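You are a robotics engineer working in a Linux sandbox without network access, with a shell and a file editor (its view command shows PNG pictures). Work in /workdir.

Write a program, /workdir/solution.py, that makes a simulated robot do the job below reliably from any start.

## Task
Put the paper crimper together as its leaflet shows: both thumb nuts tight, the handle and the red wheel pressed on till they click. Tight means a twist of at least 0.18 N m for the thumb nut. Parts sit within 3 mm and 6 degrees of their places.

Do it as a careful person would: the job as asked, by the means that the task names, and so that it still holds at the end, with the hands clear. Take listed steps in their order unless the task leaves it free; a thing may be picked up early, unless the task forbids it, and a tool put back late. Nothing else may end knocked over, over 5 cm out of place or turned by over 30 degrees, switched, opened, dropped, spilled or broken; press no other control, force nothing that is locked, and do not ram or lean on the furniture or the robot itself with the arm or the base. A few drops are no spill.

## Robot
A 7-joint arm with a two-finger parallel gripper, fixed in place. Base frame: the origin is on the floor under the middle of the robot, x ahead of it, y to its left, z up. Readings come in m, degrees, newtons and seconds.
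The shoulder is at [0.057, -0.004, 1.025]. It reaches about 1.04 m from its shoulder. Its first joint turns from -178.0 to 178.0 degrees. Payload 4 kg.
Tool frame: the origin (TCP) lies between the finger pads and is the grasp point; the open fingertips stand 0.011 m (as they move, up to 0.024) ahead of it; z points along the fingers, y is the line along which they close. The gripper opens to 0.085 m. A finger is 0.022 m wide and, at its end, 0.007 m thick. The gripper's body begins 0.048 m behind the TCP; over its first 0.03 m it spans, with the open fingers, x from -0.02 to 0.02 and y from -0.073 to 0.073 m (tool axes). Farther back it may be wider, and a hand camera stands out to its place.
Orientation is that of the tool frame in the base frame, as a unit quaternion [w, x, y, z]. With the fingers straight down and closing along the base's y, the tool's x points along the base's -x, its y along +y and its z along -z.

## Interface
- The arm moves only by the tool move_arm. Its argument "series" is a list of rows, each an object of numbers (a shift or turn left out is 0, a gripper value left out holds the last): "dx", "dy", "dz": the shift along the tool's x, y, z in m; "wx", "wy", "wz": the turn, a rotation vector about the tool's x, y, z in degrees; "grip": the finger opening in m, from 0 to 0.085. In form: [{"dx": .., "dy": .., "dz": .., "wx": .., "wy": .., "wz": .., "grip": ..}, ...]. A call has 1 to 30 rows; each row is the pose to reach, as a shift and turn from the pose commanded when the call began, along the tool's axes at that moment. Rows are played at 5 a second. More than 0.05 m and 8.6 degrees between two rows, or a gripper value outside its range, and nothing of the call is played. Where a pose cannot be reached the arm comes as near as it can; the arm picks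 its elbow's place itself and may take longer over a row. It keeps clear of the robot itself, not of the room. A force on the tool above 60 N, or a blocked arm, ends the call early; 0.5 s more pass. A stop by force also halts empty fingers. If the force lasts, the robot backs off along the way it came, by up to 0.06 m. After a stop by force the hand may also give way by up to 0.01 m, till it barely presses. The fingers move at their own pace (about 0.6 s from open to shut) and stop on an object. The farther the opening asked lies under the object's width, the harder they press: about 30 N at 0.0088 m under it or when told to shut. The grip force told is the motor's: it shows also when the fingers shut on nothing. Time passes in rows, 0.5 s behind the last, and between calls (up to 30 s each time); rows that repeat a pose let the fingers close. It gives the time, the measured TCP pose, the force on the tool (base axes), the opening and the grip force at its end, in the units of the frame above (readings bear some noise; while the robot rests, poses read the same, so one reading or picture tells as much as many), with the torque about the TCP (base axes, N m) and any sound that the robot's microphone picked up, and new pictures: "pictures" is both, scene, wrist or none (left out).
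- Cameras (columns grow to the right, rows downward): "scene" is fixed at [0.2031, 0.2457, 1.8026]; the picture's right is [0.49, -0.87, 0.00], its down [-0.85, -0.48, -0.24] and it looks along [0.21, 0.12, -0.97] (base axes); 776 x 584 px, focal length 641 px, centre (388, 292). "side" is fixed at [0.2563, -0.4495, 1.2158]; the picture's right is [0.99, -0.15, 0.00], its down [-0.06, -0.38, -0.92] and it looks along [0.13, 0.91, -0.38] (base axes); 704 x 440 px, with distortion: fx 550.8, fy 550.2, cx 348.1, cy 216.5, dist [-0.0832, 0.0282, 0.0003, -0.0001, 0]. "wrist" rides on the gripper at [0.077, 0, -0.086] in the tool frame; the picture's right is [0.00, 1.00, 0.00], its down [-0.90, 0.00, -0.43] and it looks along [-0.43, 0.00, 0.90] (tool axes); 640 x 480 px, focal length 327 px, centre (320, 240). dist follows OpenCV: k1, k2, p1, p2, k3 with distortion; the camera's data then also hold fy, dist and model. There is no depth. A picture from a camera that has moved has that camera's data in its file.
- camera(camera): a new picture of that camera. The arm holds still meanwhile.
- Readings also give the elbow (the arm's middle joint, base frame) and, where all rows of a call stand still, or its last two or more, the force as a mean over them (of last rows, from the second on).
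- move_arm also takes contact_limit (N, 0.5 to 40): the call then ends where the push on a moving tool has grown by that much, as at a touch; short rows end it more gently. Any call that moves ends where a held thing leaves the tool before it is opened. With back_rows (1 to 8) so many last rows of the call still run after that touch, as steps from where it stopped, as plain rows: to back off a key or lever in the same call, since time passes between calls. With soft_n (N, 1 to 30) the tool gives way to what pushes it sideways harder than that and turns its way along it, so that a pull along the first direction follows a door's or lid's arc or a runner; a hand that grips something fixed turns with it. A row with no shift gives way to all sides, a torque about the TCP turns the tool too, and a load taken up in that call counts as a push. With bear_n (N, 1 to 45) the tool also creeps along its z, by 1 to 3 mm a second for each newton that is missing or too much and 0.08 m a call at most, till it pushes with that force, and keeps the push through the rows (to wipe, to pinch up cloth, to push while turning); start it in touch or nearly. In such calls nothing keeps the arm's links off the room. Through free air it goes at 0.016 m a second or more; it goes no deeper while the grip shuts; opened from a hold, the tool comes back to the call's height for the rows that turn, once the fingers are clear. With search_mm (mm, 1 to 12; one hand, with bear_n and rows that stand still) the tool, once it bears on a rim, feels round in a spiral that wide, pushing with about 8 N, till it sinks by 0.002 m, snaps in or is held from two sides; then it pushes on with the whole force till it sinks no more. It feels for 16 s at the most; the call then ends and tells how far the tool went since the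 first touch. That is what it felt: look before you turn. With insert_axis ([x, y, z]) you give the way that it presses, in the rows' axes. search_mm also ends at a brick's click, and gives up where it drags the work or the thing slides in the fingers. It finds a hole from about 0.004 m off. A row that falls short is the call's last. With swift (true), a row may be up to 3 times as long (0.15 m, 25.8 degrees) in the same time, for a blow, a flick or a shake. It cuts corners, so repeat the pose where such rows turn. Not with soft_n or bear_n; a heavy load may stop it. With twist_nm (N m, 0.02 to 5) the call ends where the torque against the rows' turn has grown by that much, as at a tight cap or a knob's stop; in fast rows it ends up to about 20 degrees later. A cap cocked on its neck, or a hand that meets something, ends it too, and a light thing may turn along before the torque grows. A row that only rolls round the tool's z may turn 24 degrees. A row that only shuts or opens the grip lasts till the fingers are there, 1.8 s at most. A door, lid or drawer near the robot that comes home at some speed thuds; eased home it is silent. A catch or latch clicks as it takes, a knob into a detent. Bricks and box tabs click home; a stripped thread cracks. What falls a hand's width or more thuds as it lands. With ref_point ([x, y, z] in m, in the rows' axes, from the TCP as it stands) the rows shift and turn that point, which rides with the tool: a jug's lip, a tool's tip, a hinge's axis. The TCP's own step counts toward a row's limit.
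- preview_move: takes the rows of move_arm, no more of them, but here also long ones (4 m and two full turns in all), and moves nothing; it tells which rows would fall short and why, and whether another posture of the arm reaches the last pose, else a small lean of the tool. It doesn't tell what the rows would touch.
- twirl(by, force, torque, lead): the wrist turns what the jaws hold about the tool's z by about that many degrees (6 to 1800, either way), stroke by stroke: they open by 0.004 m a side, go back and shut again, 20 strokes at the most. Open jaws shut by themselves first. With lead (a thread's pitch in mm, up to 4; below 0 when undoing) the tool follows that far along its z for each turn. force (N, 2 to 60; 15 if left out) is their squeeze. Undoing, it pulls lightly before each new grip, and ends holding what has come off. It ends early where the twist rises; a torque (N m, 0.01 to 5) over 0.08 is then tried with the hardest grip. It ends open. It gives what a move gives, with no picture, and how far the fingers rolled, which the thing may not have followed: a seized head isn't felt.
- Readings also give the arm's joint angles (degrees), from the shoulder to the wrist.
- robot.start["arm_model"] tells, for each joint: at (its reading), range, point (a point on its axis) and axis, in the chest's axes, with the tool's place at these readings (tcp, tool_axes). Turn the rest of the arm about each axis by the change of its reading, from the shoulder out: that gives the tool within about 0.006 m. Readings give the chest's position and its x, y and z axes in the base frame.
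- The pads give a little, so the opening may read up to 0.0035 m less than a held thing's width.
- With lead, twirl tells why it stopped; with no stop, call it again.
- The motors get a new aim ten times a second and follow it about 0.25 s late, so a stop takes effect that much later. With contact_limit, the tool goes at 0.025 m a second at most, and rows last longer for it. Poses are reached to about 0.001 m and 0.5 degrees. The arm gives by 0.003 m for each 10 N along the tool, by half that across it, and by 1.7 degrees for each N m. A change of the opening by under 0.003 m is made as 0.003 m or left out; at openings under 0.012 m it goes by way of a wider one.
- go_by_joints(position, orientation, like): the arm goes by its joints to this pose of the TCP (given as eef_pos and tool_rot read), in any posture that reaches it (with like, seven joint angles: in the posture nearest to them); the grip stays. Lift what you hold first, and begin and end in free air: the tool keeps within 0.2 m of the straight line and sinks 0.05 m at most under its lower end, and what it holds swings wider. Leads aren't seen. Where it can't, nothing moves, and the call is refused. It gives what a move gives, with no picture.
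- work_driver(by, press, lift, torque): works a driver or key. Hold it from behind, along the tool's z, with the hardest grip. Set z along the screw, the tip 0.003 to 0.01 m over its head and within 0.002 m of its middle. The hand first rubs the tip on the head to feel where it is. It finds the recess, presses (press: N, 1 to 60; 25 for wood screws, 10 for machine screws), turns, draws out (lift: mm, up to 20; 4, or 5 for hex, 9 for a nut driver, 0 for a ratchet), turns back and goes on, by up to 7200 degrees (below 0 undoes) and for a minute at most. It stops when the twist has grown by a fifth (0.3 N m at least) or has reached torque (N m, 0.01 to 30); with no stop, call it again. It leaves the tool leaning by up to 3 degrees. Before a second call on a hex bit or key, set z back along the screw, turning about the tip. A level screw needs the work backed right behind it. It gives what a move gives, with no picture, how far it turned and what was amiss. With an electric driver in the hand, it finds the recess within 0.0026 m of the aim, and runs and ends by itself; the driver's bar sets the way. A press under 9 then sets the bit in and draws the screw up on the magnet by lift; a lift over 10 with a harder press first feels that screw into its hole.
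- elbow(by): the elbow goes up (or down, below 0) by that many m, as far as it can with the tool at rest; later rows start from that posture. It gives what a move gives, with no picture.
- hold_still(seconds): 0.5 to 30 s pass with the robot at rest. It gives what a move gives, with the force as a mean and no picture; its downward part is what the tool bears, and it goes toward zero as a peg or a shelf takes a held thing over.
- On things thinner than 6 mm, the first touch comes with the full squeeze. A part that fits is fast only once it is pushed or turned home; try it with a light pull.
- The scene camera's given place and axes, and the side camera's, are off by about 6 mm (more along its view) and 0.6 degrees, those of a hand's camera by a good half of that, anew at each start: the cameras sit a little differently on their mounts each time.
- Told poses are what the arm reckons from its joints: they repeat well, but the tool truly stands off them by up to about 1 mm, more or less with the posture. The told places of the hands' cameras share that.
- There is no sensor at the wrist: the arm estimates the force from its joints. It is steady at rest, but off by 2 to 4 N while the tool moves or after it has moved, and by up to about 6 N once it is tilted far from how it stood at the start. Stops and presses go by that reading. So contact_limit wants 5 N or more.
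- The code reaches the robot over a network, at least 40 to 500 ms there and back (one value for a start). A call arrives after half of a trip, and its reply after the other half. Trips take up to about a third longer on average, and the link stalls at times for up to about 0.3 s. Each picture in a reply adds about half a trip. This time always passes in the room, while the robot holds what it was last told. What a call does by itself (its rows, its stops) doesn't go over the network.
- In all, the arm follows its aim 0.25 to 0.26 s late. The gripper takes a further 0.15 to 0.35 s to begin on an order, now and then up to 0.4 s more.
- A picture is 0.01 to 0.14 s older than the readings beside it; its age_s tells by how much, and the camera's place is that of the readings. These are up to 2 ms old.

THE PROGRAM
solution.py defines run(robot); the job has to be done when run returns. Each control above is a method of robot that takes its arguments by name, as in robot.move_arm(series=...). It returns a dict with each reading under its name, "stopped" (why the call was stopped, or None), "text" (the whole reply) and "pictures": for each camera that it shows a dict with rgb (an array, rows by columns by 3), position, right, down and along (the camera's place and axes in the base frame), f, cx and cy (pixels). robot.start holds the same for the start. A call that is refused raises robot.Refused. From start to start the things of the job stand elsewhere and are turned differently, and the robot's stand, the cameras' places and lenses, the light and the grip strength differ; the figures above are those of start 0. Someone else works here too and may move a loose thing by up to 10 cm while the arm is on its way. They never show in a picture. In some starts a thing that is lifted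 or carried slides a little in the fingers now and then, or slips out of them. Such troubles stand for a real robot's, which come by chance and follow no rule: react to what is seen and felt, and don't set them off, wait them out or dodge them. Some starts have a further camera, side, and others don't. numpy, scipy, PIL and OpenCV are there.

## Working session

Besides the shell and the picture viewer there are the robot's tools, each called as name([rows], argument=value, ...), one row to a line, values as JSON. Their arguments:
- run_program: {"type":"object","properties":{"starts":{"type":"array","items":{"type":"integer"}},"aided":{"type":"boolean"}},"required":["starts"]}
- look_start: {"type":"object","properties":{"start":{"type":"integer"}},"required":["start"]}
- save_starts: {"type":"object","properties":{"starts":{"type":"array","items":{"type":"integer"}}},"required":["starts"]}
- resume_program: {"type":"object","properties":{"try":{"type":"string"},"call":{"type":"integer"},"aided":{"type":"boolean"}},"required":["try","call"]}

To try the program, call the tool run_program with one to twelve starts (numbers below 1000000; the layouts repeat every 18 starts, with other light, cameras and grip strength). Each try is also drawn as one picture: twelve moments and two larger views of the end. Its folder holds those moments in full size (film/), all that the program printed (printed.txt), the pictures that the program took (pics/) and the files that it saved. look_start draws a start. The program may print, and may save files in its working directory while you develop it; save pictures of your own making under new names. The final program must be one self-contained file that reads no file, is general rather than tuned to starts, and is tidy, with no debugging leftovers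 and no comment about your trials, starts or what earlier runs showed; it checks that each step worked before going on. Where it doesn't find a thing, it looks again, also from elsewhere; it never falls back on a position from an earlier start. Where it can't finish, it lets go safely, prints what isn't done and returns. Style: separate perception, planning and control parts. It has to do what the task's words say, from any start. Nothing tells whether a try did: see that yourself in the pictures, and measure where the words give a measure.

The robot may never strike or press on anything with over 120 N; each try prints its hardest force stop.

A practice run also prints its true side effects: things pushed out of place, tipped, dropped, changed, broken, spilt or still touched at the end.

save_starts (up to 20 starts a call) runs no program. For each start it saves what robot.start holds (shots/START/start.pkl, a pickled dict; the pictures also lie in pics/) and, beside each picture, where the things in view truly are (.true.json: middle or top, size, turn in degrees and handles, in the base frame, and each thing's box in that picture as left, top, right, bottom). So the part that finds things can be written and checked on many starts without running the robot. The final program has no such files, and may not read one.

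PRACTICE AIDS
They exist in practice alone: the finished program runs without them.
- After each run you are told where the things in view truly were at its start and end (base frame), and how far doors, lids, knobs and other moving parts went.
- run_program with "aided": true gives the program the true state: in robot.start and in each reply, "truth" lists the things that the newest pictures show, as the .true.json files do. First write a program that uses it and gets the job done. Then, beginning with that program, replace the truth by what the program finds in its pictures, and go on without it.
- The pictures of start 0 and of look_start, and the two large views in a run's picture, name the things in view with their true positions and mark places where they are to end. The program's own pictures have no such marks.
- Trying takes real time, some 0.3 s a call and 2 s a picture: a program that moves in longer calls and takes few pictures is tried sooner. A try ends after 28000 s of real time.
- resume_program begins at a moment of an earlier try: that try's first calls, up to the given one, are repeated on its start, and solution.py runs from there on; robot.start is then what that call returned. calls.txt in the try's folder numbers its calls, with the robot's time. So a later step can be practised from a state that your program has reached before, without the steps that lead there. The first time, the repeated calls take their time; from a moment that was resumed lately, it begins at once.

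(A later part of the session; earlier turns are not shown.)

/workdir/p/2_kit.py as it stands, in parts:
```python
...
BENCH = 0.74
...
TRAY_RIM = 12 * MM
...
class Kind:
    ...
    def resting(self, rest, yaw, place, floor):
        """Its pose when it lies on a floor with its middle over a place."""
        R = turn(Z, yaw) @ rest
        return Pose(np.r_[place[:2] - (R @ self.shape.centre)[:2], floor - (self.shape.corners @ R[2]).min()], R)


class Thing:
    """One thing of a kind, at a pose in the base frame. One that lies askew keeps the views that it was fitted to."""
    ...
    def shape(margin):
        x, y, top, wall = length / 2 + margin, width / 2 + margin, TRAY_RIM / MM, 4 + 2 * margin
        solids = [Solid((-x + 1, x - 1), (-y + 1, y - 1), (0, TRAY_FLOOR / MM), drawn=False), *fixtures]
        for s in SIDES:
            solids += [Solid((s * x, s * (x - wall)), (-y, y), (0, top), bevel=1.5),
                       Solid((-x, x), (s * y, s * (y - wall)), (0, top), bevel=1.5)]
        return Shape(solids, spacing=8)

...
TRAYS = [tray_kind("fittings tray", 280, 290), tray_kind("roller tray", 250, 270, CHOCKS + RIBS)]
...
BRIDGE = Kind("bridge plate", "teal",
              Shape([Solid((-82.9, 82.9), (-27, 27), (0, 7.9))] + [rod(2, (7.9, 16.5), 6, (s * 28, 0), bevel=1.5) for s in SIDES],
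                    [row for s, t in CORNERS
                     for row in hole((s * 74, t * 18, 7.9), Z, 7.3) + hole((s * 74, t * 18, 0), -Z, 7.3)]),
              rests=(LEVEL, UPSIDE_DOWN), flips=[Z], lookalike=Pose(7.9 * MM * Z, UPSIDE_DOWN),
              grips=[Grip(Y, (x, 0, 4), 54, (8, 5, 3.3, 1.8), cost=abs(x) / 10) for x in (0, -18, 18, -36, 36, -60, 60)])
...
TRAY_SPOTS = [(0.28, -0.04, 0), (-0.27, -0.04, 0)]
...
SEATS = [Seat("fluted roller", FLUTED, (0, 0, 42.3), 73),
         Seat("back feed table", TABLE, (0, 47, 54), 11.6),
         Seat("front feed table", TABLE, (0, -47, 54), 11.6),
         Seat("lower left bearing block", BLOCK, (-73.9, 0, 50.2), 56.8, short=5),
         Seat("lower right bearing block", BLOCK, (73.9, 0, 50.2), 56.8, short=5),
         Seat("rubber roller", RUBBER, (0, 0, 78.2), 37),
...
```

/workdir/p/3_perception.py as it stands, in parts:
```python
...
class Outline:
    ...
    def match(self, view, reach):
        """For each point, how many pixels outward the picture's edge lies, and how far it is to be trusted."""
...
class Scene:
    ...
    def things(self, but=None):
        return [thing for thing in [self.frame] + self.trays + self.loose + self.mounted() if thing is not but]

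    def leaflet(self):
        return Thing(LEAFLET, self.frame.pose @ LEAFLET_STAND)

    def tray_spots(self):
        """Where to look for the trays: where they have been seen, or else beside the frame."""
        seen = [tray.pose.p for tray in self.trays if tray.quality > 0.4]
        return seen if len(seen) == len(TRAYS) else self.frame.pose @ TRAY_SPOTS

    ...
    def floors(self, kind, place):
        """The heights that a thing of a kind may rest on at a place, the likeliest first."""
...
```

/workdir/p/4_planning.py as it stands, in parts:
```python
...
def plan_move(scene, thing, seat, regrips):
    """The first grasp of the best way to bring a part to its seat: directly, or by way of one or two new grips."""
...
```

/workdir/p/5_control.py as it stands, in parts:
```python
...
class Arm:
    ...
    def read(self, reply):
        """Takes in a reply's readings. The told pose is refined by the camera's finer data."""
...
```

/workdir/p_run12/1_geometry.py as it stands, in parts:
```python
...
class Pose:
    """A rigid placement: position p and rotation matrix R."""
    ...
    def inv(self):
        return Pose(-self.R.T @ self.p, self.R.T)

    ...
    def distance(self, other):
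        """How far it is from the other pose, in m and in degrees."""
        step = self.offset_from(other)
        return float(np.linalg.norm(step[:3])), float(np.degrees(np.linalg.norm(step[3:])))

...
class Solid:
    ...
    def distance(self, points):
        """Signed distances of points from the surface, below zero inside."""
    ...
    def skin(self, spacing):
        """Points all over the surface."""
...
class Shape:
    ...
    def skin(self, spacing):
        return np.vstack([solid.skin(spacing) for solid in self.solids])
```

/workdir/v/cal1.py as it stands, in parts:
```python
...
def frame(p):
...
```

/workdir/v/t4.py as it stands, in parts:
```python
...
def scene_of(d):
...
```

```bash
cd /workdir
cat > v/t28.py <<'E'
exec(open('/workdir/v/t4.py').read().split("if __name__")[0])
def case(seed):
    rng=np.random.default_rng(seed); d=int(rng.integers(100,118)); sc=scene_of(d)
    k=int(rng.integers(13)); seat=SEATS[k]; kind=seat.kind
    if len(sc.trays)<2:
        have=[t.kind for t in sc.trays]
        for tk,sp in zip(TRAYS,TRAY_SPOTS):
            if tk not in have: sc.trays.append(Thing(tk,sc.frame.pose@Pose(sp)))
    for s in SEATS[:k+1]:
        c=[t for t in sc.loose if t.kind is s.kind]
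        if c: src=c[0]; sc.loose.remove(c[0])
        elif s is seat: return None
    sc.seated=SEATS[:k]
    for _ in range(200):
        r=int(rng.integers(len(kind.rests))); a=rng.random()**.6
        p=src.centre+a*((sc.frame.pose@seat.pose).p-src.centre)+rng.normal(0,.035,3)
        fl=sc.floors(kind,p); fl=[f for f in fl if f!=BENCH+TRAY_RIM or kind is not BRIDGE][0]
        th=Thing(kind,kind.resting(kind.rests[r],rng.random()*360,p,fl))
        pts=th.pose@kind.shape.skin(.003)
        if all(o.kind.shape.distance(o.pose.inv()@pts).min()>-.0003 for o in sc.things()+[sc.leaflet()]): break
    else: return None
    sc.loose.append(th); return d,sc,seat,th,r
def chain(sc,th,seat):
    out=[]
    for n in range(5):
        g=plan_move(sc,th,seat,True)
        if g is None: return out+['NONE']
        out.append('%.1f%s'%(g.cost,'P' if g.flat else ''))
        if g.direct: return out
        th.pose=g.flat or g.target
    return out+['LOOP']
if __name__=='__main__':
  for seed in range(int(sys.argv[1]),int(sys.argv[2])):
    c=case(seed)
    if c is None: continue
    d,sc,seat,th,r=c; t0=time.time(); loc=sc.frame.pose.inv()@th.centre; yaw=th.pose.yaw-sc.frame.pose.yaw; foot=th.foot
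    out=chain(sc,th,seat)
    print(seed,d%18,seat.name,'rest',r,(loc*1e3).round(),'floor %.0f'%((foot-BENCH)*1e3),round(yaw),out,'%.0fs'%(time.time()-t0),flush=True)
E
export OMP_NUM_THREADS=1; (timeout 560 python3 v/t28.py 0 200 > /tmp/a.txt 2>&1 &); timeout 560 python3 v/t28.py 200 400 > /tmp/b.txt 2>&1; sleep 5; cat /tmp/a.txt /tmp/b.txt | wc -l;  cat /tmp/a.txt /tmp/b.txt | grep -E "NONE|LOOP|Error" | sed 's/  */ /g' | sort -k3,6
```

```text
200
214 10 back feed table rest 2 [11. 50. 35.] floor 12 25 ['NONE'] 4s
233 11 back feed table rest 2 [87. 74. 35.] floor 12 5 ['NONE'] 4s
242 5 back feed table rest 2 [-3. 54. 35.] floor 12 -30 ['NONE'] 6s
244 9 back feed table rest 2 [116. -7. 23.] floor 0 -79 ['NONE'] 6s
200 10 bridge plate rest 0 [-4. 5. 20.] floor 12 -98 ['NONE'] 3s
13 8 carrying handle rest 2 [351. -97. 22.] floor 4 -22 ['NONE'] 5s
216 9 carrying handle rest 2 [188. -78. 22.] floor 4 -59 ['NONE'] 2s
217 5 carrying handle rest 2 [ 296. -102. 22.] floor 4 137 ['NONE'] 1s
28 3 carrying handle rest 2 [316. -33. 22.] floor 4 -83 ['NONE'] 2s
287 8 carrying handle rest 2 [119. -50. 18.] floor 0 -88 ['NONE'] 6s
79 11 carrying handle rest 2 [ 118. -114. 18.] floor 0 -106 ['NONE'] 2s
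239 6 fluted roller rest 0 [ -2. -32. 30.] floor 12 113 ['NONE'] 6s
29 8 fluted roller rest 0 [-64. 68. 30.] floor 12 35 ['NONE'] 6s
34 11 fluted roller rest 0 [-118. -9. 18.] floor 0 93 ['NONE'] 4s
53 5 fluted roller rest 0 [-23. -27. 30.] floor 12 91 ['NONE'] 6s
85 4 fluted roller rest 0 [-11. 12. 30.] floor 12 79 ['NONE'] 6s
102 17 front feed table rest 2 [112. -16. 23.] floor 0 -94 ['NONE'] 8s
266 17 front feed table rest 2 [284. 2. 27.] floor 4 -91 ['NONE'] 6s
15 8 left thumb nut rest 1 [109. 37. 8.] floor 0 213 ['NONE'] 4s
210 14 left thumb nut rest 2 [ 75. -42. 24.] floor 12 17 ['NONE'] 4s
23 10 left thumb nut rest 1 [ 125. -154. 8.] floor 0 118 ['NONE'] 5s
247 15 left thumb nut rest 0 [-33. -68. 20.] floor 12 -130 ['NONE'] 7s
256 17 left thumb nut rest 2 [-80. -40. 24.] floor 12 125 ['NONE'] 5s
257 5 left thumb nut rest 1 [ 60. -93. 8.] floor 0 87 ['NONE'] 4s
278 1 left thumb nut rest 1 [109. -94. 8.] floor 0 -48 ['NONE'] 5s
283 12 left thumb nut rest 2 [ 82. -65. 24.] floor 12 8 ['NONE'] 4s
288 14 left thumb nut rest 1 [ 204. -103. 12.] floor 4 58 ['NONE'] 5s
292 9 left thumb nut rest 0 [ 8. -29. 20.] floor 12 -57 ['NONE'] 6s
37 12 left thumb nut rest 1 [250. -77. 12.] floor 4 38 ['NONE'] 3s
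40 2 left thumb nut rest 0 [-15. -29. 20.] floor 12 216 ['NONE'] 6s
47 11 left thumb nut rest 1 [ 58. -159. 8.] floor 0 117 ['NONE'] 4s
84 3 left thumb nut rest 1 [ 85. -129. 8.] floor 0 -73 ['NONE'] 4s
96 6 left thumb nut rest 2 [ 6. -114. 13.] floor 0 78 ['NONE'] 4s
12 3 lower left bearing block rest 2 [ 36. -32. 25.] floor 12 -29 ['NONE'] 5s
20 8 lower left bearing block rest 1 [-119. -3. 10.] floor 0 142 ['NONE'] 9s
207 11 lower left bearing block rest 2 [20. 43. 25.] floor 12 114 ['NONE'] 10s
209 4 lower left bearing block rest 2 [111. -59. 13.] floor 0 81 ['NONE'] 5s
246 4 lower left bearing block rest 1 [ 3. 32. 22.] floor 12 -12 ['NONE'] 5s
253 2 lower left bearing block rest 1 [187. -13. 14.] floor 4 -78 ['NONE'] 6s
30 11 lower left bearing block rest 1 [ 90. -63. 22.] floor 12 -83 ['NONE'] 10s
71 9 lower left bearing block rest 1 [ 43. -104. 10.] floor 0 181 ['NONE'] 5s
91 5 lower left bearing block rest 2 [-40. -32. 25.] floor 12 31 ['NONE'] 8s
94 10 lower left bearing block rest 1 [128. -62. 10.] floor 0 103 ['NONE'] 10s
103 1 lower right bearing block rest 0 [ 15. -57. 22.] floor 12 -49 ['NONE'] 8s
202 13 lower right bearing block rest 1 [129. 5. 10.] floor 0 -35 ['NONE'] 6s
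22 5 lower right bearing block rest 1 [150. -82. 10.] floor 0 37 ['NONE'] 5s
222 17 lower right bearing block rest 1 [ 36. -59. 22.] floor 12 -115 ['NONE'] 7s
24 16 lower right bearing block rest 2 [ 82. -50. 25.] floor 12 0 ['NONE'] 5s
258 1 lower right bearing block rest 2 [ 77. -48. 25.] floor 12 -99 ['NONE'] 7s
261 0 lower right bearing block rest 1 [ 28. -69. 22.] floor 12 -114 ['NONE'] 6s
269 8 lower right bearing block rest 1 [ 90. -123. 10.] floor 0 51 ['NONE'] 6s
35 11 lower right bearing block rest 1 [ 78. -44. 22.] floor 12 -106 ['NONE'] 7s
58 1 lower right bearing block rest 1 [ 96. -121. 10.] floor 0 155 ['NONE'] 6s
60 13 lower right bearing block rest 1 [ 116. -184. 10.] floor 0 34 ['NONE'] 6s
70 3 lower right bearing block rest 2 [ 216. -103. 17.] floor 4 214 ['NONE'] 6s
274 1 red wheel rest 0 [82. 68. 25.] floor 12 86 ['NONE'] 10s
201 15 red wheel rest 1 [136. 4. 17.] floor 4 -114 ['NONE'] 11s
268 4 red wheel rest 1 [284. 42. 17.] floor 4 -83 ['NONE'] 6s
280 16 red wheel rest 1 [136. -17. 13.] floor 0 165 ['NONE'] 8s
4 5 red wheel rest 1 [265. -66. 17.] floor 4 262 ['NONE'] 7s
82 4 red wheel rest 1 [254. -26. 17.] floor 4 126 ['NONE'] 7s
93 9 red wheel rest 1 [194. 21. 17.] floor 4 35 ['NONE'] 7s
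104 4 right thumb nut rest 1 [277. -35. 12.] floor 4 -50 ['NONE'] 5s
14 12 right thumb nut rest 1 [ 78. -90. 8.] floor 0 -41 ['NONE'] 4s
203 15 right thumb nut rest 1 [156. -96. 12.] floor 4 88 ['NONE'] 4s
21 15 right thumb nut rest 1 [ 238. -136. 12.] floor 4 -73 ['NONE'] 5s
255 13 right thumb nut rest 1 [126. -52. 8.] floor 0 6 ['NONE'] 3s
262 5 right thumb nut rest 1 [ 93. -23. 20.] floor 12 211 ['NONE'] 4s
271 9 right thumb nut rest 2 [ 89. -94. 13.] floor 0 145 ['NONE'] 4s
276 3 right thumb nut rest 1 [114. -48. 8.] floor 0 250 ['NONE'] 4s
289 3 right thumb nut rest 1 [ 99. -119. 8.] floor 0 142 ['NONE'] 4s
42 11 right thumb nut rest 1 [175. -22. 12.] floor 4 -41 ['NONE'] 4s
50 6 right thumb nut rest 2 [105. -33. 13.] floor 0 68 ['NONE'] 4s
72 9 right thumb nut rest 1 [ 264. -157. 12.] floor 4 -109 ['NONE'] 4s
76 2 right thumb nut rest 1 [125. 31. 8.] floor 0 -113 ['NONE'] 5s
77 11 right thumb nut rest 1 [ 209. -106. 12.] floor 4 -27 ['NONE'] 4s
270 2 rubber roller rest 0 [-64. 70. 30.] floor 12 212 ['NONE'] 7s
290 14 rubber roller rest 0 [-21. -66. 30.] floor 12 208 ['NONE'] 10s
48 12 rubber roller rest 0 [-122. 35. 18.] floor 0 -88 ['NONE'] 5s
81 11 rubber roller rest 0 [-122. 16. 18.] floor 0 91 ['NONE'] 6s
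1 0 upper left bearing block rest 2 [112. -59. 13.] floor 0 -17 ['NONE'] 5s
235 4 upper left bearing block rest 2 [251. -13. 17.] floor 4 -14 ['NONE'] 5s
38 14 upper left bearing block rest 0 [-12. -37. 22.] floor 12 71 ['NONE'] 8s
68 0 upper left bearing block rest 2 [-20. -39. 25.] floor 12 -45 ['NONE'] 5s
224 6 upper right bearing block rest 1 [ 75. -66. 22.] floor 12 137 ['NONE'] 5s
225 7 upper right bearing block rest 1 [ 55. -27. 22.] floor 12 189 ['NONE'] 5s
252 7 upper right bearing block rest 2 [116. -11. 13.] floor 0 -40 ['NONE'] 5s
45 8 upper right bearing block rest 1 [ 93. -51. 22.] floor 12 -13 ['NONE'] 5s
59 6 upper right bearing block rest 2 [ 236. -152. 17.] floor 4 47 ['NONE'] 5s
69 10 upper right bearing block rest 1 [ 117. -100. 10.] floor 0 126 ['NONE'] 6s
89 7 upper right bearing block rest 1 [107. -98. 10.] floor 0 163 ['NONE'] 5s
```

```bash
cd /workdir; cat /tmp/a.txt /tmp/b.txt | python3 -c "
import sys,re,collections
C=collections.defaultdict(lambda:[0,0])
for l in sys.stdin:
    m=re.match(r'\d+ \d+ (.*) rest (\d) .*floor (\S+)',l); k=(m[1].split()[-1],m[2],'frame' if m[3]=='12' else 'open'); C[k][0]+='NONE' in l; C[k][1]+=1
for k in sorted(C): print(k,C[k])
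"; grep -h -B0 "left the fingers" runs/0*/log.txt | grep SETBACK | wc -l; grep -H "SETBACK.*left the fingers\|SLID" runs/0*/log.txt | sed 's/  */ /g' | cut -c1-150; for r in runs/01[0-2]*; do echo -n "$(grep -c 'left the fingers' $r/printed.txt) "; done
```

```text
('block', '0', 'frame') [2, 6]
('block', '0', 'open') [0, 9]
('block', '1', 'frame') [8, 8]
('block', '1', 'open') [11, 14]
('block', '2', 'frame') [6, 6]
('block', '2', 'open') [6, 21]
('handle', '0', 'frame') [0, 1]
('handle', '0', 'open') [0, 6]
('handle', '1', 'frame') [0, 1]
('handle', '1', 'open') [0, 2]
('handle', '2', 'open') [6, 6]
('nut', '0', 'frame') [3, 3]
('nut', '0', 'open') [0, 7]
('nut', '1', 'frame') [1, 1]
('nut', '1', 'open') [19, 19]
('nut', '2', 'frame') [3, 3]
('nut', '2', 'open') [3, 5]
('plate', '0', 'frame') [1, 2]
('plate', '0', 'open') [0, 1]
('plate', '1', 'open') [0, 15]
('roller', '0', 'frame') [6, 12]
('roller', '0', 'open') [3, 14]
('table', '0', 'frame') [0, 1]
('table', '0', 'open') [0, 1]
('table', '1', 'open') [0, 5]
('table', '2', 'frame') [3, 3]
('table', '2', 'open') [3, 9]
('wheel', '0', 'frame') [1, 1]
('wheel', '0', 'open') [0, 3]
('wheel', '1', 'open') [6, 6]
('wheel', '2', 'open') [0, 9]
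10
runs/010_start1/log.txt:[53] SETBACK the feed table left the fingers [501.33 316.94 816.19]
runs/010_start1/log.txt:[76] SETBACK the feed table left the fingers [551.52 366.95 799.4 ]
runs/010_start1/log.txt:[180] SETBACK the bearing block left the fingers [355.12 326.55 793.33]
runs/010_start1/log.txt:[211] load bridge plate [-0.45 -0.02 0.8 ] SLID [-0.26 -0.01 3.79] [-0. 0.31 -0.25] q [0.95 0.29 0.88]
runs/010_start12/log.txt:[78] SETBACK the feed table left the fingers [724.49 291.86 808.31]
runs/010_start12/log.txt:[101] load bearing block [-1.2 0.04 0.16] SLID [0.69 0.21 1.08] [-0.83 2.82 -0.71] q [0.87 0.46 0.87]
runs/010_start13/log.txt:[48] load fluted roller [-0.06 -0.02 0.78] SLID [ 2.61 0.04 -1.71] [0. 0.27 0. ] q [0.63 0.71 0.92]
runs/010_start14/log.txt:[16] load fluted roller [-0.1 -0.08 -1.47] SLID [-0.58 0.01 -1.31] [-0.04 -1.21 0.15] q [0.83 0.55 0.88]
runs/010_start15/log.txt:[110] load bearing block [-1.17 -0.07 0.38] SLID [-0.12 0.03 2.55] [ 0.38 4.11 -0.11] q [0.89 0.6 0.95]
runs/010_start16/log.txt:[46] load fluted roller [ 1.01 0.12 -0.55] SLID [0.12 0.16 1.28] [-0. 1.11 0.1 ] q [0.88 0.71 0.95]
runs/010_start16/log.txt:[82] load bearing block [-0.07 0.13 0.38] SLID [ 0.73 -0.06 2.85] [-0.26 5.93 -0.05] q [0.9 0.43 0.92]
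runs/010_start16/log.txt:[128] load bridge plate [0.14 0.09 1.16] SLID [-0.4 -0.05 3.38] [ 0.01 0.23 -0.07] q [0.95 0.24 0.96]
runs/010_start17/log.txt:[15] load fluted roller [-0.07 0.08 0.51] SLID [ 0.81 0.11 -0.58] [ 0. -0.04 -0.02] q [0.68 0.72 0.88]
runs/010_start17/log.txt:[35] load feed table [-0.1 -0.01 0.2 ] SLID [ 0.48 0.23 -1.59] [-3.37 -0.16 0.07] q [0.96 0.46 0.93]
runs/010_start17/log.txt:[106] load bridge plate [0.63 0.04 0.24] SLID [-0.01 -0.01 -0.29] [-0.02 -0.77 0.18] q [0.97 0.76 0.95]
runs/010_start17/log.txt:[156] load carrying handle [0.14 0.04 0.89] SLID [-0.14 0.04 3.49] [ 0.15 -0.11 0.16] q [0.81 0.45 0.92]
runs/010_start6/log.txt:[15] load fluted roller [ 0.66 -0.16 0.6 ] SLID [ 2.08 0.19 -1.09] [ 0. 0.27 -0.11] q [0.85 0.79 0.96]
runs/011_start201/log.txt:[102] load bridge plate [ 0.42 -0.01 0.38] SLID [-0.04 -0.01 2.01] [-0.06 0.47 0.07] q [0.95 0.42 0.89]
runs/011_start201/log.txt:[110] load thumb nut [-0.58 0.01 0.41] SLID [-0.12 -0.06 -1.46] [-0.04 0.92 0.01] q [0.77 0.42 0.9 ]
runs/011_start201/log.txt:[169] load turning wheel [ 0.61 -0.06 0.18] SLID [-0.76 -0.06 0.04] [-0.02 20.11 -0.02] q [0.84 0.71 0.87]
runs/011_start209/log.txt:[70] load bearing block [-0.02 -0. 1.13] SLID [ 0.55 -0.04 0.25] [ 0.11 3.68 -0.1 ] q [0.86 0.7 0.87]
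runs/011_start211/log.txt:[14] load fluted roller [ 0.26 -0.05 -0.89] SLID [ 0.55 0.15 -0.59] [ 0.01 0.45 -0.14] q [0.8 0.57 0.81]
runs/011_start211/log.txt:[89] SETBACK the bridge plate left the fingers [187.85 544.64 881.43]
runs/011_start211/log.txt:[176] load carrying handle [-0.56 -0.01 -0.03] SLID [0.08 0.03 2.74] [ 0.14 -0.19 -0.11] q [0.79 0.48 0.87]
runs/012_start210/log.txt:[33] SETBACK the feed table left the fingers [569.95 404.27 923.43]
runs/012_start210/log.txt:[155] load carrying handle [-0.53 0.01 0.87] SLID [ 0.31 -0.06 2.13] [ 0.05 -1.23 -0.05] q [0.71 0.48 0.87]
runs/012_start222/log.txt:[105] SETBACK the thumb nut left the fingers [375.99 169.59 808.35]
runs/012_start223/log.txt:[30] load feed table [ 0. -0.01 -0.35] SLID [0.51 0.16 1.18] [-0.88 -4.08 -0.39] q [0.96 0.49 0.89]
runs/012_start223/log.txt:[145] load carrying handle [ 0.17 -0.07 0.74] SLID [ 0.07 -0.03 2.23] [-0.15 -0.38 -0.06] q [0.76 0.49 0.89]
runs/012_start223/log.txt:[162] load turning wheel [-0.14 -0.02 -0.47] SLID [-1.17 0.07 -0.67] [-0.43 2.58 0.28] q [0.75 0.52 0.73]
runs/012_start224/log.txt:[31] SETBACK the feed table left the fingers [304.71 461.65 861.49]
runs/012_start228/log.txt:[73] load bearing block [-0.02 0.04 -0.53] SLID [0.69 0.17 1.25] [-0.36 0.72 0.17] q [0.88 0.56 0.88]
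runs/012_start228/log.txt:[82] load bearing block [-0.16 0.04 1.27] SLID [-0.98 0.02 4.58] [-0.31 2.77 0.44] q [0.9 0.5 0.91]
runs/012_start235/log.txt:[99] load bridge plate [-0.64 0.02 -0.29] SLID [ 0.57 -0. -1.27] [ 0.05 0.36 -0.3 ] q [0.87 0.57 0.84]
runs/012_start237/log.txt:[22] load feed table [ 0.27 -0.08 -0.26] SLID [ 0.19 -0.01 1.74] [ 0.4 4.06 -0.11] q [0.97 0.44 0.98]
runs/018_start224/log.txt:[73] SETBACK the feed table left the fingers [479.6 281.29 796.04]
runs/018_start224/log.txt:[87] SETBACK the feed table left the fingers [324.56 436.2 879.02]
3 0 1 0 0 0 0 0 0 0 0 0 0 0 0 0 0 0 0 0 0 1 0 0 1 1 0 1 0 0 0 0 0 0 0 0 
```

```bash
cd /workdir && ls && wc p/*.py
```

```text
dev
p
p_run10
p_run11
p_run12
p_run7
p_run9
pics
runs
shots
solution.py
src
start0
v
   242   1352  10462 p/1_geometry.py
   227   1810  12671 p/2_kit.py
   664   4827  38248 p/3_perception.py
   349   2439  18462 p/4_planning.py
   137    768   7074 p/5_control.py
   363   1934  18591 p/6_job.py
  1982  13130 105508 total
```

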